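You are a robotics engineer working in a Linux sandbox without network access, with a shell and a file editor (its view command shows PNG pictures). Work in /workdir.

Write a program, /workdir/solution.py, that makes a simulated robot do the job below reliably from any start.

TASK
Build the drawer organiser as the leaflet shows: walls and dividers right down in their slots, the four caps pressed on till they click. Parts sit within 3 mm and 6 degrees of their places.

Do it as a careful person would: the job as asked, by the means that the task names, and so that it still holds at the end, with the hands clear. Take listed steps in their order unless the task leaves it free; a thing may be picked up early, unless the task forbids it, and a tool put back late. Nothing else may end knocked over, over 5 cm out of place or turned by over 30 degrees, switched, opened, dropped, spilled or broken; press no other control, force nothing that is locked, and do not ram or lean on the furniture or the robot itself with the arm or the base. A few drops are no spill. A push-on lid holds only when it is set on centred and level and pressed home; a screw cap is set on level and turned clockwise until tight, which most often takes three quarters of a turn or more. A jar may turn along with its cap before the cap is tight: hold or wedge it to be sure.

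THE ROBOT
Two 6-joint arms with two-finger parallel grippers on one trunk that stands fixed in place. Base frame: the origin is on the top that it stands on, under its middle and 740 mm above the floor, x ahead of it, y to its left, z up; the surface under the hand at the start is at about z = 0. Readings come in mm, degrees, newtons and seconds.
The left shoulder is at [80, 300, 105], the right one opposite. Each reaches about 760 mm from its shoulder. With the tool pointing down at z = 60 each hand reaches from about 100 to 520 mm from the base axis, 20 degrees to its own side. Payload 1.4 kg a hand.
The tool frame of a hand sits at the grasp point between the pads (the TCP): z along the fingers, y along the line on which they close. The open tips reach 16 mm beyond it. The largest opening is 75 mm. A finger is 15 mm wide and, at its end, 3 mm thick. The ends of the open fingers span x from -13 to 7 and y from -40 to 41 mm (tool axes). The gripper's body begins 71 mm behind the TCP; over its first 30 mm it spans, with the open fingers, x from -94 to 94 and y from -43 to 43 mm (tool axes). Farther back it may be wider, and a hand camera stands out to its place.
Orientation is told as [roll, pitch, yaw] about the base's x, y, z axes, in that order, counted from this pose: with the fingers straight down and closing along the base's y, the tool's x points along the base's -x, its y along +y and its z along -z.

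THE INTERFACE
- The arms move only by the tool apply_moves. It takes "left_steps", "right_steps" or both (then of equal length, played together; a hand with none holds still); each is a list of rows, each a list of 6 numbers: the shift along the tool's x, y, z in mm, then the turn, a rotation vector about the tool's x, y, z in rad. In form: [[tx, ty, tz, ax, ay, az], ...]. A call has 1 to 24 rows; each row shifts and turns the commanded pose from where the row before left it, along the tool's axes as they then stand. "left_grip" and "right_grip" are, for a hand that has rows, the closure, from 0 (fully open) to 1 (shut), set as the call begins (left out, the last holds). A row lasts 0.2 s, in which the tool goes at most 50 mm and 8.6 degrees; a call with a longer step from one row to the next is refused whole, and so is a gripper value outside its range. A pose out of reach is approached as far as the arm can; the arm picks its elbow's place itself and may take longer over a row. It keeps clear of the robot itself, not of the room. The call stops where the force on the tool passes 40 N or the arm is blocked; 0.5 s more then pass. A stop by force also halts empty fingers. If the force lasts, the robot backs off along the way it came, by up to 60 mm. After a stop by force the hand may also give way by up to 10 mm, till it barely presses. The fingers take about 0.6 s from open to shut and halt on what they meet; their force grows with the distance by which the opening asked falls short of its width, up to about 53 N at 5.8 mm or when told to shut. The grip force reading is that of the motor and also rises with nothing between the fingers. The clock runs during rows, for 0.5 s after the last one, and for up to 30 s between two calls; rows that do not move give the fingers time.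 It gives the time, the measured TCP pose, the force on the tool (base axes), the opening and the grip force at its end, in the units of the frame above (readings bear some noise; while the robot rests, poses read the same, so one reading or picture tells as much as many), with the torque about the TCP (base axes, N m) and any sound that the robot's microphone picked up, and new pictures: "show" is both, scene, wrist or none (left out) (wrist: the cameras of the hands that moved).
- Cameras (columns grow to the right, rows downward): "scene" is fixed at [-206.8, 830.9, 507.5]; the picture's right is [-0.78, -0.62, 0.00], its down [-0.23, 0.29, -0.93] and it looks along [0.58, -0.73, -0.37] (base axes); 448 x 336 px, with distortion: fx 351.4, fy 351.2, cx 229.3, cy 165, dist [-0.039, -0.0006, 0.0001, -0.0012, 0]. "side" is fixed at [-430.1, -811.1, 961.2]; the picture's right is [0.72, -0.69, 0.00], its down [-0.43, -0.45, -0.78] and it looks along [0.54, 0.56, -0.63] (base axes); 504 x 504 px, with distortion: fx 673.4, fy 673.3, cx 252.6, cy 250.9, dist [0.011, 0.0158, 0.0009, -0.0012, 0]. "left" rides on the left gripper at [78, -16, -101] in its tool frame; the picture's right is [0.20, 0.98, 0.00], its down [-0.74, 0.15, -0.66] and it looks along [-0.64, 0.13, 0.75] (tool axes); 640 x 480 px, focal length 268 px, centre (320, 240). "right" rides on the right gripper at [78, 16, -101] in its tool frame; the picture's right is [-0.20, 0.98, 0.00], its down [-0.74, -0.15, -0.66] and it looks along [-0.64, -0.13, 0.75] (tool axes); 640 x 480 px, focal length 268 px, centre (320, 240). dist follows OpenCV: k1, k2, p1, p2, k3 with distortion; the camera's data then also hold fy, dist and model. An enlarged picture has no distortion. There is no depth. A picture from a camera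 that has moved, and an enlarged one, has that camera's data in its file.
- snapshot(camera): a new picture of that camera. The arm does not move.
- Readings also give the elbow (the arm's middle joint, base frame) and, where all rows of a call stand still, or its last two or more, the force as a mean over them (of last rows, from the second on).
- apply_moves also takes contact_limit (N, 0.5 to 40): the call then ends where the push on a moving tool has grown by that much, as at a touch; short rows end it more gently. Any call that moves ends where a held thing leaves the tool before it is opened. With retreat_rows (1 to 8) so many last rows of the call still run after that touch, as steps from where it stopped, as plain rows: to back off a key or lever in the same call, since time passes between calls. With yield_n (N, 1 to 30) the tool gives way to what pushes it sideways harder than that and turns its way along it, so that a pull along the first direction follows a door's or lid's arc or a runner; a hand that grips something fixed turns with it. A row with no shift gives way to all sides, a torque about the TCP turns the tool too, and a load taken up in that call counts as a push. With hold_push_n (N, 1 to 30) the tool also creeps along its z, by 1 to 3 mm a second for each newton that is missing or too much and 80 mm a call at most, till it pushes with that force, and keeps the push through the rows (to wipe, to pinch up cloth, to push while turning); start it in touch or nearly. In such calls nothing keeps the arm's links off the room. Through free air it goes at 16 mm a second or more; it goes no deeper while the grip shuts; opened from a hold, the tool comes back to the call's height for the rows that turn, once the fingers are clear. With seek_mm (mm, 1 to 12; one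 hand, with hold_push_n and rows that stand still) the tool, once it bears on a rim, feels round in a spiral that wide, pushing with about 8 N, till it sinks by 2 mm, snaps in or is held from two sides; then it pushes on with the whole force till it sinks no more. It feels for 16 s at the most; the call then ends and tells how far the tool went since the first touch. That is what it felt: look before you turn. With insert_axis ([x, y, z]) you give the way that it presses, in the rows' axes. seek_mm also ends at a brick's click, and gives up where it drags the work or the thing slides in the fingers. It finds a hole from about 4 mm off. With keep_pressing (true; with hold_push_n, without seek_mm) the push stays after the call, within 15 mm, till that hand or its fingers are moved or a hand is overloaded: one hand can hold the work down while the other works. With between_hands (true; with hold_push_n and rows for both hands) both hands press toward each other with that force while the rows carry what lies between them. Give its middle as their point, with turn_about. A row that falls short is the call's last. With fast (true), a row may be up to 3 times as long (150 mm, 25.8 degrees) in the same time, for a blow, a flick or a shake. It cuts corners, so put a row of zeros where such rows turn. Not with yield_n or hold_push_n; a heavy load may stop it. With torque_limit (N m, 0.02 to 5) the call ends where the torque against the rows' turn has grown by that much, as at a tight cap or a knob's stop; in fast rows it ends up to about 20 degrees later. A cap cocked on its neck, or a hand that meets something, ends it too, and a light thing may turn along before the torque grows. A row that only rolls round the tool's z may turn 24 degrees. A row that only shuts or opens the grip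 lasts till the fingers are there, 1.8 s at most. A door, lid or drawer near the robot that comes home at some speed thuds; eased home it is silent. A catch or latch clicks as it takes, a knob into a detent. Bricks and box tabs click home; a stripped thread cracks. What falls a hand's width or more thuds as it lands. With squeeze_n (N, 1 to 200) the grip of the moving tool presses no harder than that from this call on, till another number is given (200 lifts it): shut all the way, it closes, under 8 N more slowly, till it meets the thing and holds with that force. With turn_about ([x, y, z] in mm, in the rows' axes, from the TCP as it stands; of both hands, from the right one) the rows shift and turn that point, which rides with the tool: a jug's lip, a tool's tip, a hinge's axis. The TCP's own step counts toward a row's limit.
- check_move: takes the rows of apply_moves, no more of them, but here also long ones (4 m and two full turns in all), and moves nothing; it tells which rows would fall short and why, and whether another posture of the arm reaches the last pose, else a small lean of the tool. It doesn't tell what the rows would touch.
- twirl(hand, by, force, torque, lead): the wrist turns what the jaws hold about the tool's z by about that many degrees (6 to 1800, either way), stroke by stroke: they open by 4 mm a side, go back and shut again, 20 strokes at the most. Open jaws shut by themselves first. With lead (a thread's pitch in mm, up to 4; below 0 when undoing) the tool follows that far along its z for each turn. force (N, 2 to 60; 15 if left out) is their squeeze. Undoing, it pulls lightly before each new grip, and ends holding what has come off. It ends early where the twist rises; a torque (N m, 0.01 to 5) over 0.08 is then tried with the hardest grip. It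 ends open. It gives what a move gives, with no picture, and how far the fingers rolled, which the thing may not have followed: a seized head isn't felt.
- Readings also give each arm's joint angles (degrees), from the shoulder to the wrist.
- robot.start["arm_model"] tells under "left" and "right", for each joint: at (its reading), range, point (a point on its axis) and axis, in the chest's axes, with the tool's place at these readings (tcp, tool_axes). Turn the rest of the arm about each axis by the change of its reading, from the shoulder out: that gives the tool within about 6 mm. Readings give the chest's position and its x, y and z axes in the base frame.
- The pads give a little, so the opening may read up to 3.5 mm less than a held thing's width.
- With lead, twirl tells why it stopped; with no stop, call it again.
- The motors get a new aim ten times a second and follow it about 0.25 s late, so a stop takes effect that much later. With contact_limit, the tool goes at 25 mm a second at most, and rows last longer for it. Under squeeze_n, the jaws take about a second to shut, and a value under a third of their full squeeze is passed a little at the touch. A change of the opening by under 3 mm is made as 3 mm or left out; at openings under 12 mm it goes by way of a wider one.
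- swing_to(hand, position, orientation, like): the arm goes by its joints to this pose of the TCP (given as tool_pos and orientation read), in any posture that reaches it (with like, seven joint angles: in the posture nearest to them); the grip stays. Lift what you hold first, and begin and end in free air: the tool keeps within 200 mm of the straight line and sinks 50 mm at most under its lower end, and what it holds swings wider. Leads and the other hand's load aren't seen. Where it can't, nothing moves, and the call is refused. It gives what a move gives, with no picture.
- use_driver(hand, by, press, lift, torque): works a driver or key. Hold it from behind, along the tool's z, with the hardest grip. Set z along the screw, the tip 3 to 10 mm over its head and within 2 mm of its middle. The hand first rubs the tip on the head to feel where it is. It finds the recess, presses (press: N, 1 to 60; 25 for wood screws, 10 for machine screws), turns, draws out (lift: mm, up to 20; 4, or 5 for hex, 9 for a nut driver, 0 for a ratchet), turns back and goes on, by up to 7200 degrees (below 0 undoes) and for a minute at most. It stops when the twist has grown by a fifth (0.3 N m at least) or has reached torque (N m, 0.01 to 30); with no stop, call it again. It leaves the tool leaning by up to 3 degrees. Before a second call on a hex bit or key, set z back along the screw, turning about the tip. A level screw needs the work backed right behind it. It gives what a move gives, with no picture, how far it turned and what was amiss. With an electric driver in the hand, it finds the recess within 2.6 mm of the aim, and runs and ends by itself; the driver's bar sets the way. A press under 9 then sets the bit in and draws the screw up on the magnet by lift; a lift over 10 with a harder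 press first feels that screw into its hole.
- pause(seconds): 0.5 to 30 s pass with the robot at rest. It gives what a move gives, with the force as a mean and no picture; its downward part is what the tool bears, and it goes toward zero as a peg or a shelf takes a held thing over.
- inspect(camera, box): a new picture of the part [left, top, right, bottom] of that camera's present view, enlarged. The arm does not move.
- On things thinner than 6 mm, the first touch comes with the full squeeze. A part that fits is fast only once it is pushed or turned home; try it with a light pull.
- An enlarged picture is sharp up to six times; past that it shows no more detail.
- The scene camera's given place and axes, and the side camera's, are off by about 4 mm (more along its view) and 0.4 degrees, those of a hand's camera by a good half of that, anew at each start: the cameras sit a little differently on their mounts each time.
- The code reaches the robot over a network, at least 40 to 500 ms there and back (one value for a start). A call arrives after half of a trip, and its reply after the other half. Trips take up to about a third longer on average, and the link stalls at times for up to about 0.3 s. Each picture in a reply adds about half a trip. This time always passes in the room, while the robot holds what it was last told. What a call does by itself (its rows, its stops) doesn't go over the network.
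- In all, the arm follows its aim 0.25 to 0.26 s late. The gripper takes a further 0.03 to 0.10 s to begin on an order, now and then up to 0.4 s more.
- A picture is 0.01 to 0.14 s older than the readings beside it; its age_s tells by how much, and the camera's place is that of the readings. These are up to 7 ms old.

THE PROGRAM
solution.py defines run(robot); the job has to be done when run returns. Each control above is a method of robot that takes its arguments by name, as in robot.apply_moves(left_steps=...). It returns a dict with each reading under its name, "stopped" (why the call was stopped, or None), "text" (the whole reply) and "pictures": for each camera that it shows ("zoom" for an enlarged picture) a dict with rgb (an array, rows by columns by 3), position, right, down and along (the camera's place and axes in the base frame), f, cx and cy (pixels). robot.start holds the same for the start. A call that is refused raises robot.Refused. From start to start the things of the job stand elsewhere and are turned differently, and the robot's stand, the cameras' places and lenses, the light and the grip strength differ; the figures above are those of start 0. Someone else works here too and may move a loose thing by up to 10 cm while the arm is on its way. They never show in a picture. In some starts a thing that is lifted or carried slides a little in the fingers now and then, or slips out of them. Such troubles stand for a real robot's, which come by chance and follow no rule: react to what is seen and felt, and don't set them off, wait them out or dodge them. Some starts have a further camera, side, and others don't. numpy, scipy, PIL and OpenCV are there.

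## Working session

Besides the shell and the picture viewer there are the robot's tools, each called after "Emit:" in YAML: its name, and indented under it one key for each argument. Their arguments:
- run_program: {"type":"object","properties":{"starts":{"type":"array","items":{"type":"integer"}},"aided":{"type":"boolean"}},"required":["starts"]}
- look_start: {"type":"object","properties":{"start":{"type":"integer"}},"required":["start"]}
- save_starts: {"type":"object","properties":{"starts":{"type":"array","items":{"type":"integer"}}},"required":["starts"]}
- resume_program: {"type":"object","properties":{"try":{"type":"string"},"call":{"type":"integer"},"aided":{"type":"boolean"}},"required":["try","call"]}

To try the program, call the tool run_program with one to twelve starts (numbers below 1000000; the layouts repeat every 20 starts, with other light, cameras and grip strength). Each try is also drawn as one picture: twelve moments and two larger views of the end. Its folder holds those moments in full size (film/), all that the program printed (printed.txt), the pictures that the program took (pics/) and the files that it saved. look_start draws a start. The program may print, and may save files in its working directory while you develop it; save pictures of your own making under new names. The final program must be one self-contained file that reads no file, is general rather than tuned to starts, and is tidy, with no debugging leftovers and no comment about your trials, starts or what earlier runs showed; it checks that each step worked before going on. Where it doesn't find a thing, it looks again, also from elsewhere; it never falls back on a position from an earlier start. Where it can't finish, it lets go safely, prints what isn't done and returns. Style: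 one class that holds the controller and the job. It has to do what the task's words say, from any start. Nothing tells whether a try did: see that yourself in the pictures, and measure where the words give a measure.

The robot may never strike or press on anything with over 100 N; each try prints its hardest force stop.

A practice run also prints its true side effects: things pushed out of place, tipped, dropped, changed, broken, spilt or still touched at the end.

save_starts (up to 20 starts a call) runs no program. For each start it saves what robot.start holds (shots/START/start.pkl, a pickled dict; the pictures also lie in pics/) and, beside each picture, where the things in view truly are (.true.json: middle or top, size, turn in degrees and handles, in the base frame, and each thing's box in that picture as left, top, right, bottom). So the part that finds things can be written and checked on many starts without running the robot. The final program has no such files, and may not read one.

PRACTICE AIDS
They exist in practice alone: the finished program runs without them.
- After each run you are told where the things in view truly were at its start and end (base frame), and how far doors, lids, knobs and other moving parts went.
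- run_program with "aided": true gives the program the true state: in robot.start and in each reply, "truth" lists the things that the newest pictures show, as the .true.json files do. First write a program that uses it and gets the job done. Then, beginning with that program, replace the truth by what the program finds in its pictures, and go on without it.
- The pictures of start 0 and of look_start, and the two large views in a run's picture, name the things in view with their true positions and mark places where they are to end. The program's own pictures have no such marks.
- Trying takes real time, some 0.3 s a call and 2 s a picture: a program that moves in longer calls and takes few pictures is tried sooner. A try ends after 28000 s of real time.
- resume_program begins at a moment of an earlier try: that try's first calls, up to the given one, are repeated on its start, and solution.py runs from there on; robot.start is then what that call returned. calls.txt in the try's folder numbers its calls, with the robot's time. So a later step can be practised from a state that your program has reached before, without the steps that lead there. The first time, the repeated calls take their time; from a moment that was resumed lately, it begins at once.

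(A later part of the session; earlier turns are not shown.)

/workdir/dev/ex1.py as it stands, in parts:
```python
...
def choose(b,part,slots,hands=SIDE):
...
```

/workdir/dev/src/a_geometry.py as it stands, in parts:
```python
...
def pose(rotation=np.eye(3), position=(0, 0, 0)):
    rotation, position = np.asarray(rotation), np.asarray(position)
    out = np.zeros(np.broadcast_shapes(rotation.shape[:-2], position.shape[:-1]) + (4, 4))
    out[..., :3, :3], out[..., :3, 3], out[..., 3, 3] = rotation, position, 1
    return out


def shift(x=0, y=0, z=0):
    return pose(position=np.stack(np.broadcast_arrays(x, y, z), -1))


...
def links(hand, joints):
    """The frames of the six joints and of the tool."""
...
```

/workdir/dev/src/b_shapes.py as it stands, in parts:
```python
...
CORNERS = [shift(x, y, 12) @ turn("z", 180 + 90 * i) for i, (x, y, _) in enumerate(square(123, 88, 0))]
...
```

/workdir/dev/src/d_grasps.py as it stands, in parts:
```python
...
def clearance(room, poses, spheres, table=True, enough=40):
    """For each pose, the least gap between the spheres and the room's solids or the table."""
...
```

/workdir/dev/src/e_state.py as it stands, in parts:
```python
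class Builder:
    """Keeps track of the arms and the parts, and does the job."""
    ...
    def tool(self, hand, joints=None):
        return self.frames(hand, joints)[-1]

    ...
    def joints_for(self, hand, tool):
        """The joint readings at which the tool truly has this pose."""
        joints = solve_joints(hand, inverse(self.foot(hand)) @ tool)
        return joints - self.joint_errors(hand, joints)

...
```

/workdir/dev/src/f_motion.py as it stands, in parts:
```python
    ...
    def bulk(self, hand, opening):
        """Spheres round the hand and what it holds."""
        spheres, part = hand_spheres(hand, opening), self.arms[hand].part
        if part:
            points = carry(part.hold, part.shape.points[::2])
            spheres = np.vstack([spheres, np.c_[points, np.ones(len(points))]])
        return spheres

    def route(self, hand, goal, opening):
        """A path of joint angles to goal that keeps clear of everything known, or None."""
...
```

```bash
cd /workdir/dev/src; cat c_vision.py d_grasps.py
```

```text
# ---------------------------------------------------------------------------------------------
# Matching shapes to pictures

FINGER_HULL = np.array([(x, thickness * outer, z) for outer in (0, 1) for x, z, thickness in (
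    (5.5, 16, 3), (-7, 16, 3), (6.5, -10, 8), (-31, -10, 8), (-45, -25, 13), (6.5, -52, 24),
    (-70, -52, 24), (6.5, -68, 27))])


def make_view(picture, camera, hand, opening):
    """A hand camera's picture, with the gripper masked out."""
    image = cv2.GaussianBlur(np.float32(picture["rgb"]), (0, 0), .8)
    view = Record(image=image, focal=picture["f"], pose=CAMERA[hand], hand=hand, distances=None,
                  centre=np.array([picture["cx"], picture["cy"]]) - .5,
                  free=np.zeros(image.shape[:2], np.uint8))
    zoom = view.focal / 268
    view.free[2:-2, 2:-2] = 1
    outlines = [project(view, (FINGER_HULL + [0, opening / 2, 0]) * [1, side, 1])[0]
                for side in (1, -1)]
    outlines.append(np.array(square(225, 100, 0, 0, 200))[:, :2] * zoom + view.centre)
    for outline in outlines:
        hull = cv2.convexHull(np.int32(outline))
        cv2.fillPoly(view.free, [hull], 0)
        cv2.polylines(view.free, [hull], True, 0, int(4 + 6 * zoom))
    view.pose = camera
    return view


def project(view, points):
    local = (points - view.pose[:3, 3]) @ view.pose[:3, :3]
    depth = np.maximum(local[..., 2], 1)
    return local[..., :2] / depth[..., None] * view.focal + view.centre, depth


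def on_level(view, pixels, z):
    """Where the rays through these pixels meet the level z."""
    flat = (np.asarray(pixels, float) - view.centre) / view.focal
    rays = np.concatenate([flat, np.ones_like(flat[..., :1])], -1) @ view.pose[:3, :3].T
    return view.pose[:3, 3] + rays * (z - view.pose[2, 3]) / np.minimum(rays[..., 2:], -1e-3)


def pixel_index(view, columns, rows):
    height, width = view.free.shape
    return (np.clip(rows + .5, 0, height - 1).astype(np.int32) * width
            + np.clip(columns + .5, 0, width - 1).astype(np.int32))


def look_up(view, layer, points):
    pixels = project(view, points)[0]
    return layer.ravel()[pixel_index(view, pixels[..., 0], pixels[..., 1])]


def edge_distances(view):
    """For eight directions, each pixel's distance to the next edge that runs that way."""
    if view.distances is None:
        dx, dy = (cv2.Sobel(view.image, cv2.CV_32F, *order) / 8 for order in ((1, 0), (0, 1)))
        xx, xy, yy = (cv2.GaussianBlur((a * b).sum(2), (0, 0), .7)
                      for a, b in ((dx, dx), (dx, dy), (dy, dy)))
        across, size = np.arctan2(2 * xy, xx - yy) / 2, np.hypot(2 * xy, xx - yy) ** .5
        crest = cv2.Canny(np.int16(100 * size * np.cos(across)), np.int16(100 * size * np.sin(across)),
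                          1, 1, L2gradient=True) > 0
        contrast = size / (view.image.mean(2) + 30)
        crest &= (contrast > max(.015, 2.5 * np.median(contrast))) & (view.free > 0)
        way = across / np.pi * 8 + 4
        view.distances = np.stack([np.uint8(np.minimum(255, 4 * cv2.distanceTransform(
            np.uint8(~(crest & (np.abs((way - k + 4) % 8 - 4) < 1))), cv2.DIST_L2, 3)))
            for k in range(8)]).ravel()
    return view.distances


def support(views, shape, poses, slack):
    """For each pose, the share of the shape's edges that lie within about slack mm of an edge."""
    points, directions, shows = sight_table(shape)
    hits = count = 0
    for view in views:
        local = np.float32(inverse(view.pose) @ poses)
        eye = inverse(local)[:, :3, 3] - shape.middle
        seen = shows[(eye @ COMPASS.T).argmax(1)]
        which, point = np.nonzero(seen)
        x, y, z = ((local[:, k, :3] @ points.T + local[:, k, 3:])[seen] for k in range(3))
        dx, dy, dz = ((local[:, k, :3] @ directions.T)[seen] for k in range(3))
        z = np.maximum(z, 1)
        x, y, focal = x / z, y / z, float(view.focal)
        way = np.rint(np.arctan2(dy - y * dz, dx - x * dz) * (8 / np.pi)).astype(np.int32) & 7
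        index = pixel_index(view, x * focal + float(view.centre[0]), y * focal + float(view.centre[1]))
        miss = edge_distances(view)[way * view.free.size + index] / np.maximum(5, 4 * slack * focal / z)
        free = view.free.ravel()[index]
        hits = hits + np.bincount(which, free / (1 + miss * miss), len(poses))
        count = count + np.bincount(which, .15 + .85 * free, len(poses))
    return hits / count


def climb(score, poses, middle, spread, slack, keep=12, brood=60, rounds=6):
    """Improves the best poses by random steps that shrink; returns them, best first."""
    random = np.random.default_rng(0)
    poses = poses[np.argsort(-score(poses, slack))[:keep]]
    for shrink in .62 ** np.arange(rounds):
        steps = random.normal(size=(len(poses), brood, spread.shape[1])) @ spread.T * shrink
        steps[:, 0] = 0
        centres = pose(position=carry(poses, middle[None]))
        trials = (centres @ twist(steps.reshape(-1, 6)).reshape(-1, brood, 4, 4)
                  @ inverse(centres) @ poses[:, None])
        scores = score(trials.reshape(-1, 4, 4), slack * shrink).reshape(-1, brood)
        poses, scores = trials[np.arange(len(poses)), scores.argmax(1)], scores.max(1)
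    order = np.argsort(-scores)
    return poses[order], scores[order]


def visible_edges(view, shape, T, others=()):
    """Indices of the shape's edge points that the view shows."""
    points = carry(T, shape.points)
    index = np.flatnonzero(look_up(view, view.free, points))
    for cover, where in ((shape, T), *others):
        back = inverse(where)
        index = index[~blocked(carry(back, view.pose[None, :3, 3]), carry(back, points[index]),
                               cover.boxes)]
    return index


def edge_offsets(view, pixels, normals, reach):
    """Looks along each normal for edges; returns their offsets and how clear they are."""
    steps = np.arange(-reach - 2, reach + 3)
    along = np.c_[normals[:, 1], -normals[:, 0]][:, None, None] * np.arange(-2, 3)[:, None]
    grid = np.float32(pixels[:, None, None] + steps[:, None, None] * normals[:, None, None] + along)
    patch = cv2.remap(view.image, grid.reshape(len(pixels), -1, 2), None, cv2.INTER_LINEAR,
                      borderMode=cv2.BORDER_REPLICATE).reshape(len(pixels), -1, 5, 3)
    profile = patch.mean(2)
    slope = norm(profile[:, 2:] - profile[:, :-2]) / 2
    before, here, after = slope[:, :-2], slope[:, 1:-1], slope[:, 2:]
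    peak = np.clip((before - after) / (2 * np.minimum(before - 2 * here + after, -1e-6)), -.5, .5)
    slant = norm(patch[:, 2:-2, 4] - patch[:, 2:-2, 0]) / 4
    contrast = np.maximum(here - 1.5 * slant, 0) / (profile[:, 2:-2].mean(2) + 30)
    clear = contrast ** 2 / (contrast ** 2 + .02 ** 2)
    return steps[2:-2] + peak, np.where((here > before) & (here >= after), clear, 0)


def refine(views, shape, T, spread, others=(), reaches=(6, 4, 3, 2, 2)):
    """Fits the pose to the edges; spread's columns are the expected twists about its middle."""
    start, middle = T, carry(T, shape.middle[None])[0]
    state = np.zeros(spread.shape[1])
    shown = [(view, visible_edges(view, shape, T, others)) for view in views]
    for reach in reaches:
        information, pull, hits, count = np.zeros((6, 6)), np.zeros(6), 0, 0
        for view, index in shown:
            if len(index) < 3:
                continue
            points = carry(T, shape.points[index])
            pixels, depth = project(view, points)
            along = project(view, points + .1 * shape.directions[index] @ T[:3, :3].T)[0] - pixels
            normals = np.c_[-along[:, 1], along[:, 0]] / (norm(along)[:, None] + 1e-9)
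            offsets, weights = edge_offsets(view, pixels, normals, reach)
            near = 1 / (1 + (offsets / (.35 * reach)) ** 2)
            best = np.arange(len(index)), (weights * near).argmax(1)
            offsets, weights, near = offsets[best], weights[best], near[best]
            planes = np.c_[normals * view.focal, -(normals * (pixels - view.centre)).sum(1)]
            rows = planes @ view.pose[:3, :3].T / depth[:, None]
            rows = np.c_[rows, np.cross(points - middle - spread[:3] @ state, rows)]
            information += rows.T @ (rows * (weights * near ** 2)[:, None])
            pull += rows.T @ (weights * near ** 2 * offsets)
            hits += (weights * (np.abs(offsets) < 1.2)).sum()
            count += len(index)
        state += np.linalg.solve(spread.T @ information @ spread + np.eye(len(state)),
                                 spread.T @ pull - state)
        T = twist(spread @ state, middle) @ start
    return Record(pose=T, quality=hits / max(count, 1), count=count, information=information,
                  strain=norm(state))


def doubts(x, y, z, roll, pitch, yaw, frame=EYE):
    """A spread from the doubts, in mm and degrees, along and about the axes of frame."""
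    return block_diag(frame[:3, :3], frame[:3, :3] * RAD) * [x, y, z, roll, pitch, yaw]


def chroma(view):
    """Log brightness, blueness and greenness."""
    red, green, blue = np.moveaxis(np.log(view.image + 8), 2, 0)
    return np.dstack([green, blue - red, 2 * green - red - blue])


def cover(views, layers, points, poses):
    """For each pose, the mean of the views' layers where the points fall."""
    points = carry(np.float32(poses), np.float32(points))
    return np.mean([look_up(view, layer, points).mean(-1) for view, layer in zip(views, layers)], 0)


def soften(view, mask, blur):
    """The mask as a smooth layer that is undecided where the view shows nothing."""
    return cv2.GaussianBlur(np.float32(np.where(view.free, mask, .5)), (0, 0), blur)


# ---------------------------------------------------------------------------------------------
# Room for the hand, and ways to hold each kind of part

FINGER = np.array([(x, r, z, r) for z, r, low, high, count in (
    (14.5, 1.5, -6.5, 4, 4), (10, 2, -10, 4, 4), (5, 2.5, -14, 3.5, 4), (-1, 3, -19, 3, 5),
    (-8, 4, -24, 2.5, 5), (-17, 5.5, -30, 1, 5), (-28, 7.5, -39, -1, 4), (-40, 10, -50, -3.5, 4),
    (-55, 12, -93, -5.5, 6)) for x in np.linspace(low, high, count)])
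PALM = np.array([(x, y, -73, 12) for x in np.linspace(-90, -4, 5) for y in (-33, -11, 11, 33)]
                + [(-44, 0, z, 38) for z in (-105, -135, -165)] + [(15, 0, -120, 14), (45, 0, -120, 14)])
PAD = np.array([(x, 0, z) for x in (-5.5, -2.5, .5, 3.5) for z in np.arange(-9.5, 16, 3)])
PAD_CELL = 9.0  # mm^2 of pad for each of its points


def hand_spheres(hand, opening):
    """Rows of x, y, z and radius in the tool's frame."""
    finger = FINGER + [0, opening / 2, 0, 0]
    return np.vstack([finger, finger * [1, -1, 1, 1], PALM, [82, -16 * SIDE[hand], -105, 20]])


def make_room(pieces):
    """The solids of (shape, pose) pairs, ready for distance queries."""
    return Record(frames=np.array([inverse(T @ shift(*box.mean(0))) for shape, T in pieces
                                   for box in shape.solids], np.float32).reshape(-1, 4, 4),
                  halves=np.array([(box[1] - box[0]) / 2 for shape, _ in pieces
                                   for box in shape.solids], np.float32).reshape(-1, 3))


def clearance(room, poses, spheres, table=True, enough=40):
    """For each pose, the least gap between the spheres and the room's solids or the table."""
    centres, radii = carry(np.float32(poses), np.float32(spheres[:, :3])), np.float32(spheres[:, 3])
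    least = np.minimum((centres[..., 2] - radii).min(-1) if table else enough, enough) + 0 * poses[:, 0, 0]
    if not len(poses):
        return least
    low, high = centres.min((0, 1)), centres.max((0, 1))
    for frame, half in zip(room.frames, room.halves):
        middle = inverse(frame)[:3, 3]
        reach = np.abs(frame[:3, :3]).T @ half + radii.max() + enough
        if (middle + reach > low).all() and (middle - reach < high).all():
            x, y, z = (np.abs(centres @ frame[k, :3] + frame[k, 3]) - half[k] for k in range(3))
            gap = (np.sqrt(np.maximum(x, 0) ** 2 + np.maximum(y, 0) ** 2 + np.maximum(z, 0) ** 2)
                   + np.minimum(np.maximum(np.maximum(x, y), z), 0))
            least = np.minimum(least, (gap - radii).min(-1))
    return least


def make_grasps(kind):
    """Tool poses in the part's frame, with the width and the cost of each grip."""
    shape = SHAPES[kind]
    if kind == "post":
        sides, tilts, spots, width, wanted = 4, range(-180, 180, 10), product([0], (10, 20, 30, 40)), 24, 230
    elif kind == "cap":
        sides, tilts, spots, width, wanted = 4, range(-180, 180, 10), product([0], (3, 4.5, 6, 7.5, 9)), 24, 110
    else:
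        along = np.arange(-105, 106, 15)
        sides, tilts, width, wanted = 2, range(-60, 61, 10), 6, 280
        spots = product(along[np.abs(along) < shape.radius - 15], (28, 38))
    poses = np.array([turn("z", 360 / sides * side) @ shift(x, 0, z) @ turn("y", tilt) @ DOWN @ shift(z=-11)
                      for (x, z), side, tilt in product(spots, range(sides), tilts)])
    boxes = shape.boxes if width == 6 else shape.solids[:1]
    pads = carry(poses, PAD)[:, :, None]
    area = PAD_CELL * ((pads > boxes[:, 0]) & (pads < boxes[:, 1])).all(-1).any(-1).sum(-1)
    palm = clearance(make_room([(shape, EYE)]), poses, hand_spheres("left", 0)[2 * len(FINGER):], False)
    lever = norm((carry(poses, np.array([[0, 0, 5]]))[:, 0] - shape.middle)[:, :2])
    keep = (area > .55 * wanted) & (palm > 6)
    cost = 3 * np.maximum(0, 1 - area / wanted) + (lever / 70) ** 2
    return Record(poses=poses[keep], cost=cost[keep], width=width)


GRASPS = {kind: make_grasps(kind) for kind in PLACES}


# The robot's own feet and its camera mast.
ROBOT = block_shape([(0, 235, 0), (120, 365, 300)], [(0, -365, 0), (120, -235, 300)],
                    [(-60, -70, 0), (130, 70, 400)])
REST = np.array([55, -25, 105, 70, 0, 0])
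MIRROR = {"left": np.ones(6), "right": np.array([-1, 1, 1, 1, -1, -1])}
```

```bash
cd /workdir/dev/src; cat e_state.py f_motion.py
```

```text
class Builder:
    """Keeps track of the arms and the parts, and does the job."""

    def __init__(self, robot):
        self.robot = robot
        self.random = np.random.default_rng(0)
        self.arms = {}
        for index, hand in enumerate(SIDE):
            reading = tool_reading(robot.start, hand)
            self.arms[hand] = Record(command=reading, joints=solve_joints(hand, reading), play=np.zeros(6),
                                     opening=robot.start[hand + "_grip_width"], tint=None, part=None,
                                     slots=np.arange(36) + 36 * index)
        # The filter's state: both arms' calibrations, then the bottom's x, y and yaw.
        self.state = np.zeros(75)
        self.doubt = np.diag(np.r_[ARM_DOUBT, ARM_DOUBT, 0, 0, 0] ** 2)
        self.parts = []
        self.fixtures = []
        self.assembly = SHAPES["bottom"]

    # -----------------------------------------------------------------------------------------
    # Where the hands truly are

    def joint_errors(self, hand, joints):
        arm = self.arms[hand]
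        state = self.state[arm.slots]
        return (state[OFFSET] + state[SAG] * weight_levers(hand, joints) + state[PLAY] * arm.play
                + state[LOCAL])

    def foot(self, hand):
        state = self.state[self.arms[hand].slots][FOOT]
        return twist(state * [1, 1, 1, RAD, RAD, RAD], np.array([60, 300 * SIDE[hand], 0]))

    def frames(self, hand, joints=None):
        joints = self.arms[hand].joints if joints is None else joints
        foot = self.foot(hand)
        return [foot @ frame for frame in links(hand, joints + self.joint_errors(hand, joints))]

    def tool(self, hand, joints=None):
        return self.frames(hand, joints)[-1]

    def mount(self, hand):
        return CAMERA[hand] @ twist(self.state[self.arms[hand].slots][MOUNT] * [1, 1, 1, RAD, RAD, RAD])

    def joints_for(self, hand, tool):
        """The joint readings at which the tool truly has this pose."""
        joints = solve_joints(hand, inverse(self.foot(hand)) @ tool)
        return joints - self.joint_errors(hand, joints)

    def bottom(self):
        x, y, yaw = self.state[-3:]
        return shift(x, y) @ turn("z", yaw)

    def note_joints(self, hand, joints):
        """Follows the backlash, and lets the local part of the calibration fade with travel."""
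        arm = self.arms[hand]
        travel, arm.joints = joints - arm.joints, joints
        arm.play = np.clip(arm.play + travel / .1, -1, 1)
        slots, fade = arm.slots[LOCAL], np.exp(-np.abs(travel) / 8)
        self.state[slots] *= fade
        self.doubt[slots] *= fade[:, None]
        self.doubt[:, slots] *= fade
        self.doubt[slots, slots] += (1 - fade ** 2) * ARM_DOUBT[LOCAL] ** 2

    def unsettle(self, distance, degrees):
        """Allows for the bottom having been moved."""
        self.doubt[-3:, -3:] += np.diag([distance, distance, degrees]) ** 2

    def sensitivity(self, hand):
        """How the bottom seems to twist about its middle, seen from this hand, per unit of state."""
        arm, frames = self.arms[hand], self.frames(hand)
        middle = carry(self.bottom(), self.assembly.middle[None])[0]
        joints = jacobian(frames, middle)
        out = np.zeros((6, len(self.state)))
        out[:, arm.slots] = -np.hstack([
            joints, joints * weight_levers(hand, arm.joints), joints * arm.play, joints,
            screws(frames[-1] @ self.mount(hand), middle), screws(shift(60, 300 * SIDE[hand]), middle)])
        out[:, -3:] = screws(shift(*self.state[-3:-1]), middle)[:, [0, 1, 5]]
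        return out, middle

    def calibrate(self, views):
        """Updates the filter from views of the assembly, all taken where one hand now stands."""
        hand = views[0].hand
        slope, middle = self.sensitivity(hand)
        floor = doubts(.1, .1, .1, .02, .02, .02) ** 2
        spread = np.linalg.cholesky(slope @ self.doubt @ slope.T + floor)
        start, size = self.bottom(), norm(norm(spread[:3])) + 150 * norm(norm(spread[3:]))
        if size > 4:
            trials = twist(self.random.normal(size=(3000, 6)) @ spread.T, middle) @ start
            start = climb(lambda poses, slack: support(views, self.assembly, poses, slack),
                          trials, self.assembly.middle, spread / 2, size / 5, brood=100, rounds=8)[0][0]
        others = self.in_hand(hand)
        fit = refine(views, self.assembly, start, spread, others)
        if fit.count < 25 or fit.quality < .4:
            return fit, False
        seen = inverse(views[0].pose) @ fit.pose
        weight = np.linalg.solve(np.eye(6) + fit.information @ floor, fit.information)
        before = self.state.copy()
        for _ in range(3):
            slope, middle = self.sensitivity(hand)
            miss = untwist(self.tool(hand) @ self.mount(hand) @ seen @ inverse(self.bottom()), middle)
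            gain = self.doubt @ slope.T @ np.linalg.solve(
                np.eye(6) + weight @ slope @ self.doubt @ slope.T, weight)
            self.state = before + gain @ (miss + slope @ (self.state - before))
        self.doubt = self.doubt - gain @ slope @ self.doubt
        self.doubt = (self.doubt + self.doubt.T) / 2
        for view in views:
            view.pose = self.tool(hand) @ self.mount(hand)
        return fit, True

    def in_hand(self, hand):
        part = self.arms[hand].part
        return [(part.shape, self.tool(hand) @ part.hold)] if part else []

    def spot_bottom(self, view):
        """A rough pose of the bottom from its colour, or None."""
        colours = chroma(view)
        ground = on_level(view, np.dstack(np.meshgrid(range(640), range(480))), 12)
        area = (view.free > 0) & (np.abs(ground[..., :2] - [380, -50]) < [280, 380]).all(-1)
        wood = np.percentile(colours[area], 40, axis=0)
        colours -= wood
        mask = np.uint8(area & (colours[..., 1] > .25) & (np.abs(colours[..., 0] + .15) < .4))
        count, labels, stats, _ = cv2.connectedComponentsWithStats(
            cv2.morphologyEx(mask, cv2.MORPH_OPEN, np.ones((9, 9))))
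        if count < 2 or stats[1:, 4].max() < 6000:
            return None
        mask = labels == 1 + stats[1:, 4].argmax()
        layer = soften(view, mask, 4)
        rim = SHAPES["bottom"].points[:240:3] * [1, 1, 0] + [0, 0, 12]
        x, y = (ground[mask][:, :2].mean(0) + self.random.normal(size=(3000, 2)) * 40).T
        poses, scores = climb(
            lambda poses, _: cover([view], [layer], rim * [.9, .87, 1], poses)
            - cover([view], [layer], rim * [1.1, 1.13, 1], poses),
            shift(x, y) @ turn("z", self.random.uniform(-90, 90, 3000)),
            np.zeros(3), doubts(15, 15, 0, 0, 0, 6), 0)
        return poses[0] if scores[0] > .45 else None

    def place_bottom(self, hand, T):
        """Starts the bottom's pose afresh from where this hand sees it."""
        self.state[-3:] = T[0, 3], T[1, 3], np.degrees(np.arctan2(T[1, 0], T[0, 0]))
        slope = self.sensitivity(hand)[0][[0, 1, 5]]
        follow = np.eye(len(self.state))
        follow[-3:] = np.c_[-np.linalg.solve(slope[:, -3:], slope[:, :-3]), np.zeros((3, 3))]
        self.doubt = follow @ self.doubt @ follow.T
        self.unsettle(5, 2)

    # -----------------------------------------------------------------------------------------
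    # Moving

    def send(self, hand, commands=(), still=0, opening=None, **options):
        """Plays commanded poses, then some still rows; returns whether all of it ran."""
        arm = self.arms[hand]
        path = [arm.command]
        for goal in commands:
            start, step = path[-1], untwist(inverse(path[-1]) @ goal)
            count = int(max(norm(step[:3]) / 45, norm(step[3:]) / .14)) + 1
            path.extend(start @ twist(np.outer(np.arange(1, count + 1) / count, step)))
        path = np.array(path + path[-1:] * still)
        rows = untwist(inverse(path[:-1]) @ path[1:])
        if opening is not None:
            options[hand + "_grip"] = float(np.clip(1 - opening / 75, 0, 1))
        for first in range(0, len(rows), 24):
            reply = self.robot.apply_moves(**{hand + "_steps": rows[first:first + 24].tolist()}, **options)
            self.take_readings(reply)
            if reply["stopped"]:
                arm.command = tool_reading(reply, hand)
                return False
        arm.command = path[-1]
        return True

    def take_readings(self, reply):
        self.reply = reply
        for hand, arm in self.arms.items():
            self.note_joints(hand, solve_joints(hand, tool_reading(reply, hand)))
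            arm.opening = reply[hand + "_grip_width"]

    def send_joints(self, hand, joints, **options):
        return self.send(hand, links(hand, np.clip(joints, JOINT_LOW, JOINT_HIGH))[-1], **options)

    def line(self, hand, goal, pace=15, **options):
        """Moves the tool straight to goal, by pace mm a row."""
        start = self.tool(hand)
        step = untwist(inverse(start) @ goal)
        count = int(max(norm(step[:3]), 200 * norm(step[3:])) / pace) + 1
        joints = self.joints_for(hand, start @ twist(np.outer(np.arange(1, count + 1) / count, step)))
        return np.isfinite(joints).all() and self.send_joints(hand, joints, **options)

    def miss(self, hand, goal, points):
        """How far points, given in the tool's frame, are from where the pose goal puts them."""
        return carry(self.tool(hand), points) - carry(goal, points)

    def settle(self, hand, goal, points, sideways=.5, upright=1.5, tries=5):
        """Works against the joints' friction until the points are near enough to their aims."""
        arm = self.arms[hand]
        for _ in range(tries):
            miss = self.miss(hand, goal, points)
            if norm(miss[:, :2]).max() < sideways and np.abs(miss[:, 2]).max() < upright:
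                return True
            aim = self.joints_for(hand, goal)
            lead = np.clip(solve_joints(hand, arm.command) - arm.joints, -.8, .8)
            if not np.isfinite(aim + lead).all() or not self.send_joints(hand, [aim + lead]):
                break
        return False

    def room(self, *without):
        """Everything on the table but these parts."""
        return make_room([(self.assembly, self.bottom()), (ROBOT, EYE), *self.fixtures,
                          *((part.shape, part.pose) for part in self.parts
                            if part.state == "loose" and not any(part is other for other in without))])

    def bulk(self, hand, opening):
        """Spheres round the hand and what it holds."""
        spheres, part = hand_spheres(hand, opening), self.arms[hand].part
        if part:
            points = carry(part.hold, part.shape.points[::2])
            spheres = np.vstack([spheres, np.c_[points, np.ones(len(points))]])
        return spheres

    def route(self, hand, goal, opening):
        """A path of joint angles to goal that keeps clear of everything known, or None."""
        start, room = self.arms[hand].joints, self.room()
        spheres = self.bulk(hand, max(opening, self.arms[hand].opening))
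        errors, foot = self.joint_errors(hand, goal), self.foot(hand)
        wrist = np.array([(0, 0, z, 45) for z in (0, 40, 80)])

        def gaps(joints):
            frames = links(hand, joints + errors)
            tools = foot @ frames[-1]
            return tools, np.minimum(clearance(room, tools, spheres, enough=20),
                                     clearance(room, foot @ frames[4], wrist, enough=20))

        def path_through(corners):
            path = []
            for a, b in zip(corners, corners[1:]):
                count = int(np.abs((b - a) * [1.6, 1.6, 1.3, 1, 1, .7]).max() / 1.5) + 1
                path.extend(a + np.outer(np.arange(1, count + 1) / count, b - a))

        ends, end_gaps = gaps(np.array([start, goal]))
        raise_by = np.array([0, -1, 0, 0, 0, 0])
        plans = [[start + a * raise_by, goal + b * raise_by]
                 for a, b in sorted(product((0, 7, 15, 26), repeat=2), key=sum)]
        for _ in range(150):
            a, b = (end + self.random.uniform(4, 24) * raise_by
                    + self.random.normal(size=6) * [2, 3, 5, 5, 3, 3] for end in (start, goal))
            between = (a + b) / 2 + self.random.normal(size=6) * [12, 8, 12, 12, 12, 25] + 8 * raise_by
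            plans.append(list(np.clip([a, between, b], JOINT_LOW + 3, JOINT_HIGH - 3)))
        for plan in plans:
            path = path_through([start, *plan, goal])
            for stride in (6, 1):
                tools, gap = gaps(path[::stride])
                away = norm(tools[:, None, :3, 3] - ends[:, :3, 3]) + 2 * angle_between(tools[:, None], ends)
                if (gap < np.minimum(16, (end_gaps - 1.5 + .2 * away).min(1))).any():
                    break
            else:
                return path
        return None

    def travel(self, hand, goal, opening=None):
        """Goes to these joint angles by a free path."""
        arm = self.arms[hand]
        other = "left" if hand == "right" else "right"
        if np.abs(goal - REST * MIRROR[hand]).max() > 1:
            self.rest(other)
        path = self.route(hand, goal, opening or arm.opening) if np.isfinite(goal).all() else None
        if path is None:
            return False
        marks = [0]
        for index in range(len(path)):
            ramp = min(len(marks), 1 + (len(path) - index) // 3, 5)
            if index - marks[-1] >= ramp or index == len(path) - 1:
                marks.append(index)
        if not self.send_joints(hand, path[marks[1:]], still=1, opening=opening):
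            return False
        arm.command = links(hand, goal + .15 * np.clip(arm.joints - goal, -2, 2))[-1]
        return True

    def rest(self, hand):
        if np.abs(self.arms[hand].joints - REST * MIRROR[hand]).max() > 3:
            self.travel(hand, REST * MIRROR[hand])

    def press(self, hand, goal, force, point, rows=3, **options):
        """Commands the pose goal, leaning on the soft joints so as to push with force at point."""
        aim = self.joints_for(hand, goal)
        torques = jacobian(self.frames(hand), point)[:3].T @ force / RAD / 1000
        start = solve_joints(hand, self.arms[hand].command)
        joints = start + np.outer(np.arange(1, rows + 1) / rows, aim + torques / STIFFNESS - start)
        return np.isfinite(joints).all() and self.send_joints(hand, joints, **options)

    # -----------------------------------------------------------------------------------------
    # Looking

    def camera(self, hand):
        return self.tool(hand) @ self.mount(hand)

    def view(self, hand, points=None):
        """A picture from this hand, enlarged round the points if they fill little of it."""
        camera = self.camera(hand)
        half = 320
        if points is not None:
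            pixels = project(Record(pose=camera, focal=268, centre=np.array([320, 240])), points)[0]
            low, high = np.clip([pixels.min(0), pixels.max(0)], 0, [640, 480])
            half = 4 * int(np.ceil(max(56, *((high - low) / [2, 1.5] + 8)) / 4))
        if half < 260:
            size = np.array([half, half * 3 // 4])
            middle = np.clip(np.int32((low + high) / 2), size, [640, 480] - size)
            box = np.r_[middle - size, middle + size].tolist()
            picture = self.robot.inspect(camera=hand, box=box)["pictures"]["zoom"]
        else:
            picture = self.robot.snapshot(camera=hand)["pictures"][hand]
        return make_view(picture, camera, hand, self.arms[hand].opening)
```

```bash
cd /workdir/dev; cat devkit.py ex1.py ex1run.py dbg.py off.py mont.py
```

```text
# ======================================= dev only
import pickle, time, os
np.set_printoptions(precision=2,suppress=True,linewidth=190); cv2.setNumThreads(1)
class Counting:
    def __init__(s,r): s.r=r; s.n=0; s.start=r.start; s.Refused=r.Refused; s.truth=r.start.get('truth'); s.log=[]
    def __getattr__(s,name):
        def f(**k):
            s.n+=1; r=getattr(s.r,name)(**k); s.truth=r.get('truth') or s.truth
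            if r.get('stopped'): print('   [%d] STOP'%s.n,r['stopped'])
            for l in r['text'].split('\n'):
                if 'sound' in l or 'hear' in l: print('   [%d]'%s.n,l)
            return r
        return f
def canvas(v,k=1,g=.7): return cv2.resize(np.uint8(255*np.clip(v.image[...,::-1]/255.,0,1)**g),None,fx=k,fy=k,interpolation=cv2.INTER_CUBIC)
def overlay(v,pieces,col=(0,255,0),r=5):
    img=canvas(v)
    for i,(sh,T) in enumerate(pieces):
        ix=visible_edges(v,sh,T,pieces[:i]+pieces[i+1:])
        for u in project(v,carry(T,sh.points[ix]))[0]: cv2.circle(img,tuple(np.int32(u*8)),r,col,-1,cv2.LINE_AA,3)
    return img
def deg(x): return np.r_[x[:3],x[3:]/RAD]
def checkpoint(b,name):
    pickle.dump(({k:v for k,v in b.__dict__.items() if k not in('robot','reply')},b.robot.n),open(f'ck_{name}.pkl','wb')); print('checkpoint',name,b.robot.n)
def restore(b,path):
    d,n=pickle.load(open(path,'rb')); b.__dict__.update(d); b.robot.n=n
def shot(b,v,pieces,tag=''): cv2.imwrite('o%04d_%s.jpg'%(b.robot.n,tag),overlay(v,pieces))
KIND={'long organiser wall':'long wall','short organiser wall':'short wall','corner post':'post','post cap':'cap','organiser bottom':'bottom'}
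def begin(b):
    found=False
    Q=[[-20,3,78,70,-30,102],[-42,10,76,78,-20,105],[-45,-15,110,78,0,0],[-70,0,75,76,42,-102],[-28,-10,82,80,33,-95]]
    b.assembly=SHAPES['bottom']; b.state[-3]=1000
    for h in SIDE:
        for q in Q:
            b.travel(h,q*MIRROR[h]); v=b.view(h)
            if not found: b.place_bottom(h,b.spot_bottom(v)); found=True
            f,ok=b.calibrate([v]); print(h,ok,'%.2f'%f.quality,end='; ')
    out=[]
    for t in b.robot.start['truth']:
        k=KIND.get(t['name'],t['name']); out.append((k,shift(*t['centre'])@turn('z',t['yaw'])@shift(*-SHAPES[k].middle)))
    B=min((out[0][1],out[0][1]@turn('z',180)),key=lambda T:angle_between(T,b.bottom())); G=b.bottom()@inverse(B)
    b.parts=[Record(kind=k,shape=SHAPES[k],pose=G@T,state='loose',hold=None) for k,T in out[1:]]
    L=[p.pose for p in b.parts if p.kind=='long wall'][1]@shift(z=-9.5); R=[p.pose for p in b.parts if p.kind=='cross divider'][0]@shift(z=-9.5)
    b.fixtures=[(rack_shape(132,-78,211,(-46,0,46),102,(111,176)),L),(rack_shape(114,-119,119,(-96,-48,0,48,96),57),R),(block_shape([(-320,0,-5),(105,305,0)]),L@shift(y=243)@turn('x',62))]
    b.placed=[(SHAPES['bottom'],EYE)]
def feas(b,h,k,T,lift,room,op,M=6):
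    G=T@GRASPS[k].poses; m=np.minimum(joint_room(b.joints_for(h,G)),joint_room(b.joints_for(h,shift(z=lift)@G)))
    ok=m>M; ok[ok]=clearance(room,G[ok],hand_spheres(h,op))>(.5 if k=='cap' else 3)
    tilt=np.degrees(np.arccos(np.clip(-G[:,2,2],-1,1)))
    return np.where(ok,GRASPS[k].cost+(tilt/40)**2+2/np.maximum(m,1),np.inf)
def choose(b,part,slots,hands=SIDE):
    k=part.kind; best=(np.inf,); w=GRASPS[k].width
    for h in hands:
        c=feas(b,h,k,part.pose,35,b.room(part),w+20)
        for i,S in slots:
            for A in ALIKE[k]:
                d=c+feas(b,h,k,b.bottom()@S@A@shift(z=3*(k=='cap')),25 if w>6 else 64,b.room(part),w+8)
                if d.min()<best[0]: best=(d.min(),h,GRASPS[k].poses[d.argmin()],S@A,i)
    return best
def squared(hold,shape):
    n=hold[:3,:3][:,np.abs(hold[1,:3]).argmax()]; n=n*np.sign(n[1]); m=carry(hold,shape.middle[None])[0]
    return twist(np.r_[0,-m[1],0,np.cross(n,[0,1,0])],m)@hold
def see_hold(b,h,part,d=(1.5,.7,1.5,.5,2,.5)):
    T=b.tool(h); v=b.view(h,carry(T@part.hold,part.shape.points)); f=refine([v],part.shape,T@part.hold,doubts(*d,T),reaches=(8,6,4,3,2,2))
    new=inverse(T)@f.pose; print('  hold q %.2f n %d'%(f.quality,f.count),deg(untwist(new@inverse(part.hold))),'off square',deg(untwist(new@inverse(squared(new,part.shape))))[[1,3,5]]); shot(b,v,[(part.shape,f.pose)],'hold')
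    if f.quality>.5: part.hold=new
def take(b,h,part,g):
    w=GRASPS[part.kind].width; sh=part.shape
    assert b.travel(h,b.joints_for(h,shift(z=35)@part.pose@g),opening=w+20)
    v=b.view(h,carry(part.pose,sh.points)); S=doubts(2,2,.7,.5,.5,2) if w>6 else doubts(2,2,.7,.7,.2,.5,part.pose)
    T=climb(lambda p,s:support([v],sh,p,s),twist(b.random.normal(size=(500,6))@S.T,part.pose[:3,3])@part.pose,sh.middle,S/2,2)[0][0]
    f=refine([v],sh,T,S,[(p.shape,p.pose) for p in b.parts if p is not part and p.state=='loose']); print('take',part.kind,h,'q %.2f'%f.quality,deg(untwist(f.pose@inverse(part.pose),part.pose[:3,3])),'tool',deg(untwist(part.pose@g@DOWN))); shot(b,v,[(sh,f.pose)],'take'); part.pose=f.pose
    G=part.pose@g; b.line(h,G,pace=10); b.settle(h,G,np.array([[0,0,10.]]),1,1)
    T0=b.tool(h); b.send(h,still=4,opening=0); print('  width',b.arms[h].opening,'moved',deg(untwist(inverse(T0)@b.tool(h))))
    part.hold=squared(inverse(b.tool(h))@part.pose,sh); part.state='held'; b.arms[h].part=part
    b.line(h,shift(z=35)@b.tool(h),pace=8,still=1); see_hold(b,h,part)
def err(b,h,part,S): return deg(untwist(inverse(b.bottom()@S)@b.tool(h)@part.hold))
def hover(b,h,part,S,z):
    assert b.travel(h,b.joints_for(h,b.bottom()@S@shift(z=z)@inverse(part.hold)))
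    v=b.view(h); T0=inverse(b.bottom())@b.tool(h); f,ok=b.calibrate([v]); print('  cal',ok,'q %.2f n %d'%(f.quality,f.count),deg(untwist(inverse(T0)@inverse(b.bottom())@b.tool(h))),b.state[-3:]); shot(b,v,[(b.assembly,b.bottom())]+b.in_hand(h),'hover')
    see_hold(b,h,part,(.5,.5,.5,.3,.5,.3))
def release(b,h,part,S):
    b.send_joints(h,[b.arms[h].joints]); b.send(h,still=3,opening=GRASPS[part.kind].width+12); b.arms[h].part=None; part.state='placed'; part.place=S
    b.line(h,shift(z=32)@b.tool(h),pace=8,still=1)
    b.placed.append((part.shape,S)); b.assembly=joined(b.placed); b.unsettle(.5,.2)
    T=b.bottom()@S; v=b.view(h,carry(T,part.shape.points)); f=refine([v],part.shape,T,doubts(1,1,2,1,1,2,T),[(sh,b.bottom()@P) for sh,P in b.placed[:-1]],reaches=(8,6,4,3,2,2)); print('  after q %.2f'%f.quality,deg(untwist(inverse(T)@f.pose))); shot(b,v,[(part.shape,f.pose)],'after')
def put_post(b,h,part,S):
    hover(b,h,part,S,24); tip=carry(part.hold,np.array([[0,0,-9.]])); at=lambda z:b.bottom()@S@shift(z=z)@inverse(part.hold)
    b.line(h,at(13),pace=5); b.settle(h,at(13),tip); print('  at 13',err(b,h,part,S))
    for z in (8,3,-3):
        b.line(h,at(z),pace=2.5); print('  at',z,err(b,h,part,S),b.reply[h+'_force'])
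    release(b,h,part,S)
def run(robot):
    b=Builder(Counting(robot)); begin(b); checkpoint(b,'begin'); slots=list(enumerate(CORNERS))
    for n in range(4):
        posts=[p for p in b.parts if p.kind=='post' and p.state=='loose']
        c,part=min(((choose(b,p,slots),p) for p in posts),key=lambda x:x[0][0]); _,h,g,S,i=c; slots=[s for s in slots if s[0]!=i]
        take(b,h,part,g); put_post(b,h,part,S); checkpoint(b,f'post{n}')
import glob,pickle,os,time
HERE=os.path.dirname(os.path.abspath('/workdir/dev/dbg.py'))
for f in sorted(glob.glob('/workdir/dev/src/*.py')): exec(compile(open(f).read(),f,'exec'))
np.set_printoptions(precision=2,suppress=True,linewidth=190); cv2.setNumThreads(1)
def canvas(v,k=1,g=.7): return cv2.resize(np.uint8(255*np.clip(v.image[...,::-1]/255.,0,1)**g),None,fx=k,fy=k,interpolation=cv2.INTER_CUBIC)
def draw(v,pieces,k=1,img=None,col=(0,255,0),r=6):
    if img is None: img=canvas(v,k)
    for i,(sh,T) in enumerate(pieces):
        ix=visible_edges(v,sh,T,pieces[:i]+pieces[i+1:])
        for u in project(v,carry(T,sh.points[ix]))[0]: cv2.circle(img,tuple(np.int32(((u+.5)*k-.5)*8)),r,col,-1,cv2.LINE_AA,3)
    return img
def grid(ims,cols,out='/workdir/dev/m.png',size=None):
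    if size: ims=[cv2.resize(i,size,interpolation=cv2.INTER_AREA) for i in ims]
    ims=list(ims)
    while len(ims)%cols: ims.append(ims[0]*0)
    cv2.imwrite(out,np.vstack([np.hstack(ims[i:i+cols]) for i in range(0,len(ims),cols)]))
def survey(s): return pickle.load(open(glob.glob(f'/workdir/runs/00[78]_start{s}/log.pkl')[0],'rb'))
def plane(v,T,x0,x1,y0,y1,k):
    X,Y=np.meshgrid(np.arange(x0,x1,1/k),np.arange(y1,y0,-1/k)); u=project(v,carry(T,np.dstack([X,Y,0*X])))[0]
    return cv2.remap(canvas(v),np.float32(u),None,cv2.INTER_CUBIC)
from dbg import *
def replay(s,verbose=False):
    log,pics=survey(s); st=pickle.load(open(f'/workdir/shots/{s%20}/start.pkl','rb'))
    b=Builder(Record(start=st)); found=False; out=[]; n=0
    for p in pics:
        h=p['cam']
        for name,k,r in log[n:p['n']]:
            for hh in SIDE:
                if hh+'_tool_pos' in r: b.note_joints(hh,solve_joints(hh,tool_reading(r,hh)))
        n=p['n']; v=make_view(p['pic'],b.tool(h)@b.mount(h),h,75); v.joints=b.arms[h].joints; v.play=b.arms[h].play; v.truth=p['read']['truth']; out.append(v)
        if v.focal>270: continue
        if not found:
            if len(out)<2: continue
            T=b.spot_bottom(v)
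            if T is None: print('no plate'); continue
            b.place_bottom(h,T); found=True
        T0=v.pose; t=time.time(); fit,ok=b.calibrate([v]); v.fit=fit; v.plate=b.bottom()
        d=untwist(v.pose@inverse(T0),T0[:3,3]); d[3:]/=RAD; v.d=d
        if verbose: print(h,ok,'q %.2f n %d strain %.1f t %.1f'%(fit.quality,fit.count,fit.strain,time.time()-t),d,b.state[-3:])
    return b,out,st
KIND={'long organiser wall':'long wall','short organiser wall':'short wall','corner post':'post','post cap':'cap','organiser bottom':'bottom'}
def truth_parts(b,truth):
    out=[]
    for t in truth:
        k=KIND.get(t['name'],t['name'])
        if k in SHAPES: out.append((k,shift(*t['centre'])@turn('z',t['yaw'])@shift(*-SHAPES[k].middle),t))
    B=[T for k,T,t in out if k=='bottom'][0]; B=min((B,B@turn('z',180)),key=lambda T:angle_between(T,b.bottom())); G=b.bottom()@inverse(B)
    return [(k,G@T,t) for k,T,t in out]
def loaded(s):
    f=f'/tmp/loaded{s}.pkl'
    if os.path.exists(f):
        state,doubt,poses=pickle.load(open(f,'rb')); log,pics=survey(s); st=pickle.load(open(f'/workdir/shots/{s%20}/start.pkl','rb'))
        b=Builder(Record(start=st)); b.state=state; b.doubt=doubt; out=[make_view(p['pic'],T,p['cam'],75) for p,T in zip(pics,poses)]
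    else:
        b,out,st=replay(s); b.state[18:24]=0; b.state[54:60]=0
        for v in out: b.arms[v.hand].play=v.play; v.pose=b.tool(v.hand,v.joints)@b.mount(v.hand)
        pickle.dump((b.state,b.doubt,[v.pose for v in out]),open(f,'wb'))
    import json
    return b,out,truth_parts(b,json.load(open(f'/workdir/shots/{s%20}/pics/000_scene.true.json'))['things'])
if __name__=='__main__':
    import sys
    for s in map(int,sys.argv[1:]):
        b,out,st=replay(s,len(sys.argv)<4); tr=survey(s)[1][2]['read']['truth']; tr=[t for t in tr if 'bottom' in t['name']][0]
        print(s,b.state[-3:],tr['centre'][:2],tr['yaw'],' '.join('%.2f'%v.fit.quality for v in out if hasattr(v,'fit')),'|',' '.join('%.1f'%norm(v.d[:3]) for v in out if hasattr(v,'fit')))
        pickle.dump(b.state,open(f'/tmp/st{s}.pkl','wb'))
import sys,cv2,numpy as np
def mont(files,out,cols,size=None):
    ims=[cv2.imread(f) for f in files]
    if size is None: size=(max(i.shape[1] for i in ims if i is not None),max(i.shape[0] for i in ims if i is not None))
    o=[]
    for f,i in zip(files,ims):
        c=np.zeros((size[1],size[0],3),np.uint8)
        if i is not None:
            k=min(size[0]/i.shape[1],size[1]/i.shape[0]); i=cv2.resize(i,None,fx=k,fy=k,interpolation=cv2.INTER_AREA if k<1 else cv2.INTER_CUBIC)
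            c[:i.shape[0],:i.shape[1]]=i[:size[1],:size[0]]
        cv2.putText(c,f[-28:],(3,12),0,0.4,(0,255,255),1)
        o.append(c)
    while len(o)%cols:o.append(np.zeros_like(o[0]))
    cv2.imwrite(out,np.vstack([np.hstack(o[i:i+cols]) for i in range(0,len(o),cols)]))
if __name__=='__main__':
    mont(sys.argv[3:],sys.argv[1],int(sys.argv[2]))
```

View /workdir/start0/pics/000_side.png

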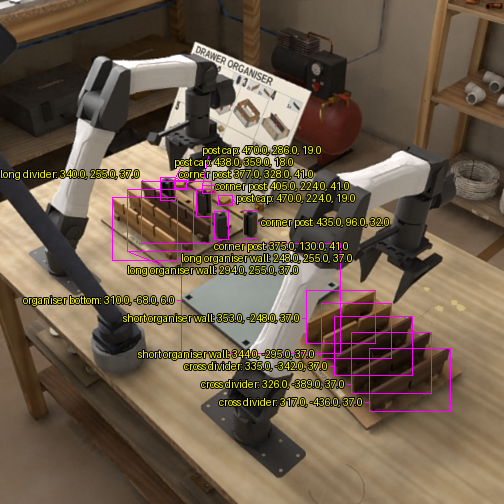

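```bash
cd /workdir; ls runs runs/010_start7 runs/010_start13; cat runs/010_start7/printed.txt; cat runs/010_start13/printed.txt; cat runs/010_start7/calls.txt | cut -c1-150
```

```text
runs:
002_start1
003_start1
004_start2
005_start13
005_start3
005_start7
006_start5
007_start20
007_start21
007_start22
007_start23
007_start24
007_start25
007_start26
007_start27
007_start28
007_start29
008_start30
008_start31
008_start32
008_start33
008_start34
008_start35
008_start36
008_start37
008_start38
008_start39
009_start7
010_start13
010_start7

runs/010_start13:
calls.txt
ck_begin.pkl
ck_post0.pkl
film
film.png
o0028_take.jpg
o0034_hold.jpg
o0036_hover.jpg
o0037_hold.jpg
o0046_after.jpg
pics
printed.txt
solution.py

runs/010_start7:
calls.txt
ck_begin.pkl
ck_post0.pkl
film
film.png
o0027_take.jpg
o0032_hold.jpg
o0034_hover.jpg
o0035_hold.jpg
o0048_after.jpg
pics
printed.txt
solution.py
left True 0.94; left True 0.97; left True 0.98; left True 0.93; left True 0.82; right True 0.96; right True 0.95; right True 0.95; right True 0.93; right True 0.94; checkpoint begin 23
take post left q 0.94 [-0.13 -0.28  0.41 -0.05  0.03 -0.19] tool [396.89 320.39  39.    -0.    -0.   -90.39]
  width 23.2 moved [ 0.1  -0.1   0.99  0.1   0.    0.  ]
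  hold q 0.47 n 42 [ 0.83  0.03 -0.94 -0.54  0.24  0.15] off square [ 0.04 -0.54  0.15]
  cal True q 0.87 n 187 [-0.48 -0.1  -1.66  0.    0.05  0.01] [430.2   52.23 -91.4 ]
  hold q 0.49 n 44 [-0.04 -0.04 -0.01 -0.05 -0.03  0.02] off square [-0.04 -0.05  0.02]
  at 13 [-0.77 -1.86 11.79 -0.35  0.32  0.06]
  at 8 [ 0.27  0.1   8.73  0.05  0.1  -0.01] [1.6, -0.8, 1.0]
  at 3 [ 0.15  0.04  4.44  0.05  0.1  -0.01] [0.4, 0.4, 0.0]
  at -3 [ 0.04  0.25  1.94  0.05  0.1  -0.02] [0.5, -0.9, 4.6]
  after q 0.89 [-0.38 -0.27  1.03 -0.02  0.12 -0.15]
checkpoint post0 48
Traceback (most recent call last):
  File "solution.py", line 974, in run
    take(b,h,part,g); put_post(b,h,part,S); checkpoint(b,f'post{n}')
    ~~~~^^^^^^^^^^^^
  File "solution.py", line 945, in take
    assert b.travel(h,b.joints_for(h,shift(z=35)@part.pose@g),opening=w+20)
           ~~~~~~~~^^^^^^^^^^^^^^^^^^^^^^^^^^^^^^^^^^^^^^^^^^^^^^^^^^^^^^^^
AssertionError
left True 0.96; left True 0.97; left True 0.97; left True 0.96; left True 0.80; right True 0.96; right True 0.94; right True 0.95; right True 0.92; right True 0.92; checkpoint begin 25
take post left q 0.93 [ 1.82  0.   -0.25 -0.27  0.14  0.04] tool [360.43 339.35  39.    -0.    -0.   -96.51]
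  width 23.4 moved [ 0.64 -0.78  1.24  0.3   0.19 -0.07]
  hold q 0.64 n 48 [ 0.75 -0.07 -0.11 -0.02  0.   -0.12] off square [-0.07 -0.02 -0.12]
  cal True q 0.84 n 183 [ 0.5  -2.27 -1.6  -0.19  0.21  0.09] [397.45  11.69   8.39]
  hold q 0.72 n 47 [-0.03 -0.    0.62  0.05  0.52  0.04] off square [-0.07  0.02 -0.08]
  at 13 [ 0.19 -0.21 13.78 -0.25 -0.07  0.14]
  at 8 [ 0.62  0.28 10.93 -0.05 -0.27  0.13] [0.5, -0.6, 0.2]
  at 3 [ 1.16  0.51  9.74 -0.05 -0.27  0.19] [1.6, -0.5, 5.2]
  at -3 [ 1.39  0.33  9.63  0.06 -0.39  0.21] [1.6, -3.3, 7.6]
  after q 0.19 [ 0.27 -0.41  0.42  0.84 -0.07 -0.05]
checkpoint post0 46
Traceback (most recent call last):
  File "solution.py", line 974, in run
    take(b,h,part,g); put_post(b,h,part,S); checkpoint(b,f'post{n}')
    ~~~~^^^^^^^^^^^^
  File "solution.py", line 945, in take
    assert b.travel(h,b.joints_for(h,shift(z=35)@part.pose@g),opening=w+20)
           ~~~~~~~~^^^^^^^^^^^^^^^^^^^^^^^^^^^^^^^^^^^^^^^^^^^^^^^^^^^^^^^^
AssertionError
1 4.3 s apply_moves
2 9.2 s apply_moves
3 9.4 s snapshot
4 12.8 s apply_moves
5 13.0 s snapshot
6 13.7 s snapshot
7 19.7 s apply_moves
8 25.3 s apply_moves
9 27.4 s apply_moves
10 27.7 s snapshot
11 31.7 s apply_moves
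12 31.9 s snapshot
13 37.5 s apply_moves
14 37.7 s snapshot
15 41.0 s apply_moves
16 41.3 s snapshot
17 42.0 s snapshot
18 47.9 s apply_moves
19 53.4 s apply_moves
20 54.8 s apply_moves
21 55.0 s snapshot
22 59.2 s apply_moves
23 59.4 s snapshot
24 65.5 s apply_moves
25 69.1 s apply_moves
26 72.5 s apply_moves
27 72.7 s inspect
28 74.6 s apply_moves
29 75.5 s apply_moves
30 77.3 s apply_moves
31 79.2 s apply_moves
32 79.5 s inspect
33 83.6 s apply_moves
34 83.8 s snapshot
35 84.2 s inspect
36 85.7 s apply_moves
37 86.6 s apply_moves
38 87.5 s apply_moves
39 88.5 s apply_moves
40 89.4 s apply_moves
41 90.4 s apply_moves
42 91.5 s apply_moves
43 92.9 s apply_moves
44 94.2 s apply_moves
45 95.2 s apply_moves
46 96.7 s apply_moves
47 98.6 s apply_moves
48 98.9 s inspect
```

```bash
cd /workdir/dev; export OMP_NUM_THREADS=1 OPENBLAS_NUM_THREADS=1; cat > t.py <<'EOF'
from dbg import *
exec(open('ex1.py').read())
d,n=pickle.load(open('/workdir/runs/010_start7/ck_post0.pkl','rb'))
b=Builder.__new__(Builder); b.__dict__.update(d)
slots=list(enumerate(CORNERS))
posts=[p for p in b.parts if p.kind=='post' and p.state=='loose']
c,part=min(((choose(b,p,slots),p) for p in posts),key=lambda x:x[0][0]); _,h,g,S,i=c
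print(h,c[0],part.pose[:3,3])
goal=b.joints_for(h,shift(z=35)@part.pose@g); print(goal,b.arms['left'].joints,b.arms['right'].joints)
room=b.room()
for q in (b.arms[h].joints,goal):
    fr=links(h,q[None]); print(clearance(room,b.tool(h,q)[None],b.bulk(h,44)), clearance(room,fr[4],np.array([(0,0,z,45) for z in (0,40,80)])), fr[4][0,:3,3])
t=time.time(); p=b.route(h,goal,44); print(p is None, time.time()-t)
for q in np.linspace(b.arms[h].joints,goal,12): print(q, b.tool(h,q)[:3,3], clearance(room,b.tool(h,q)[None],b.bulk(h,44)))
Q=[[-20,3,78,70,-30,102],[-42,10,76,78,-20,105],[-45,-15,110,78,0,0],[-70,0,75,76,42,-102],[-28,-10,82,80,33,-95]]
for q in Q: print(q,b.tool('left',np.array(q,float))[:3,3],clearance(room,b.tool('left',np.array(q,float))[None],b.bulk('left',75)))
EOF
python3 t.py
```

```text
Traceback (most recent call last):
  File "/workdir/dev/t.py", line 1, in <module>
    from dbg import *
  File "/workdir/dev/dbg.py", line 3, in <module>
    for f in sorted(glob.glob('/workdir/dev/src/*.py')): exec(compile(open(f).read(),f,'exec'))
                                                              ~~~~~~~^^^^^^^^^^^^^^^^^^^^^^^^^
  File "/workdir/dev/src/f_motion.py", line 5
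    def send(self, hand, commands=(), still=0, opening=None, **options):
IndentationError: unexpected indent
```

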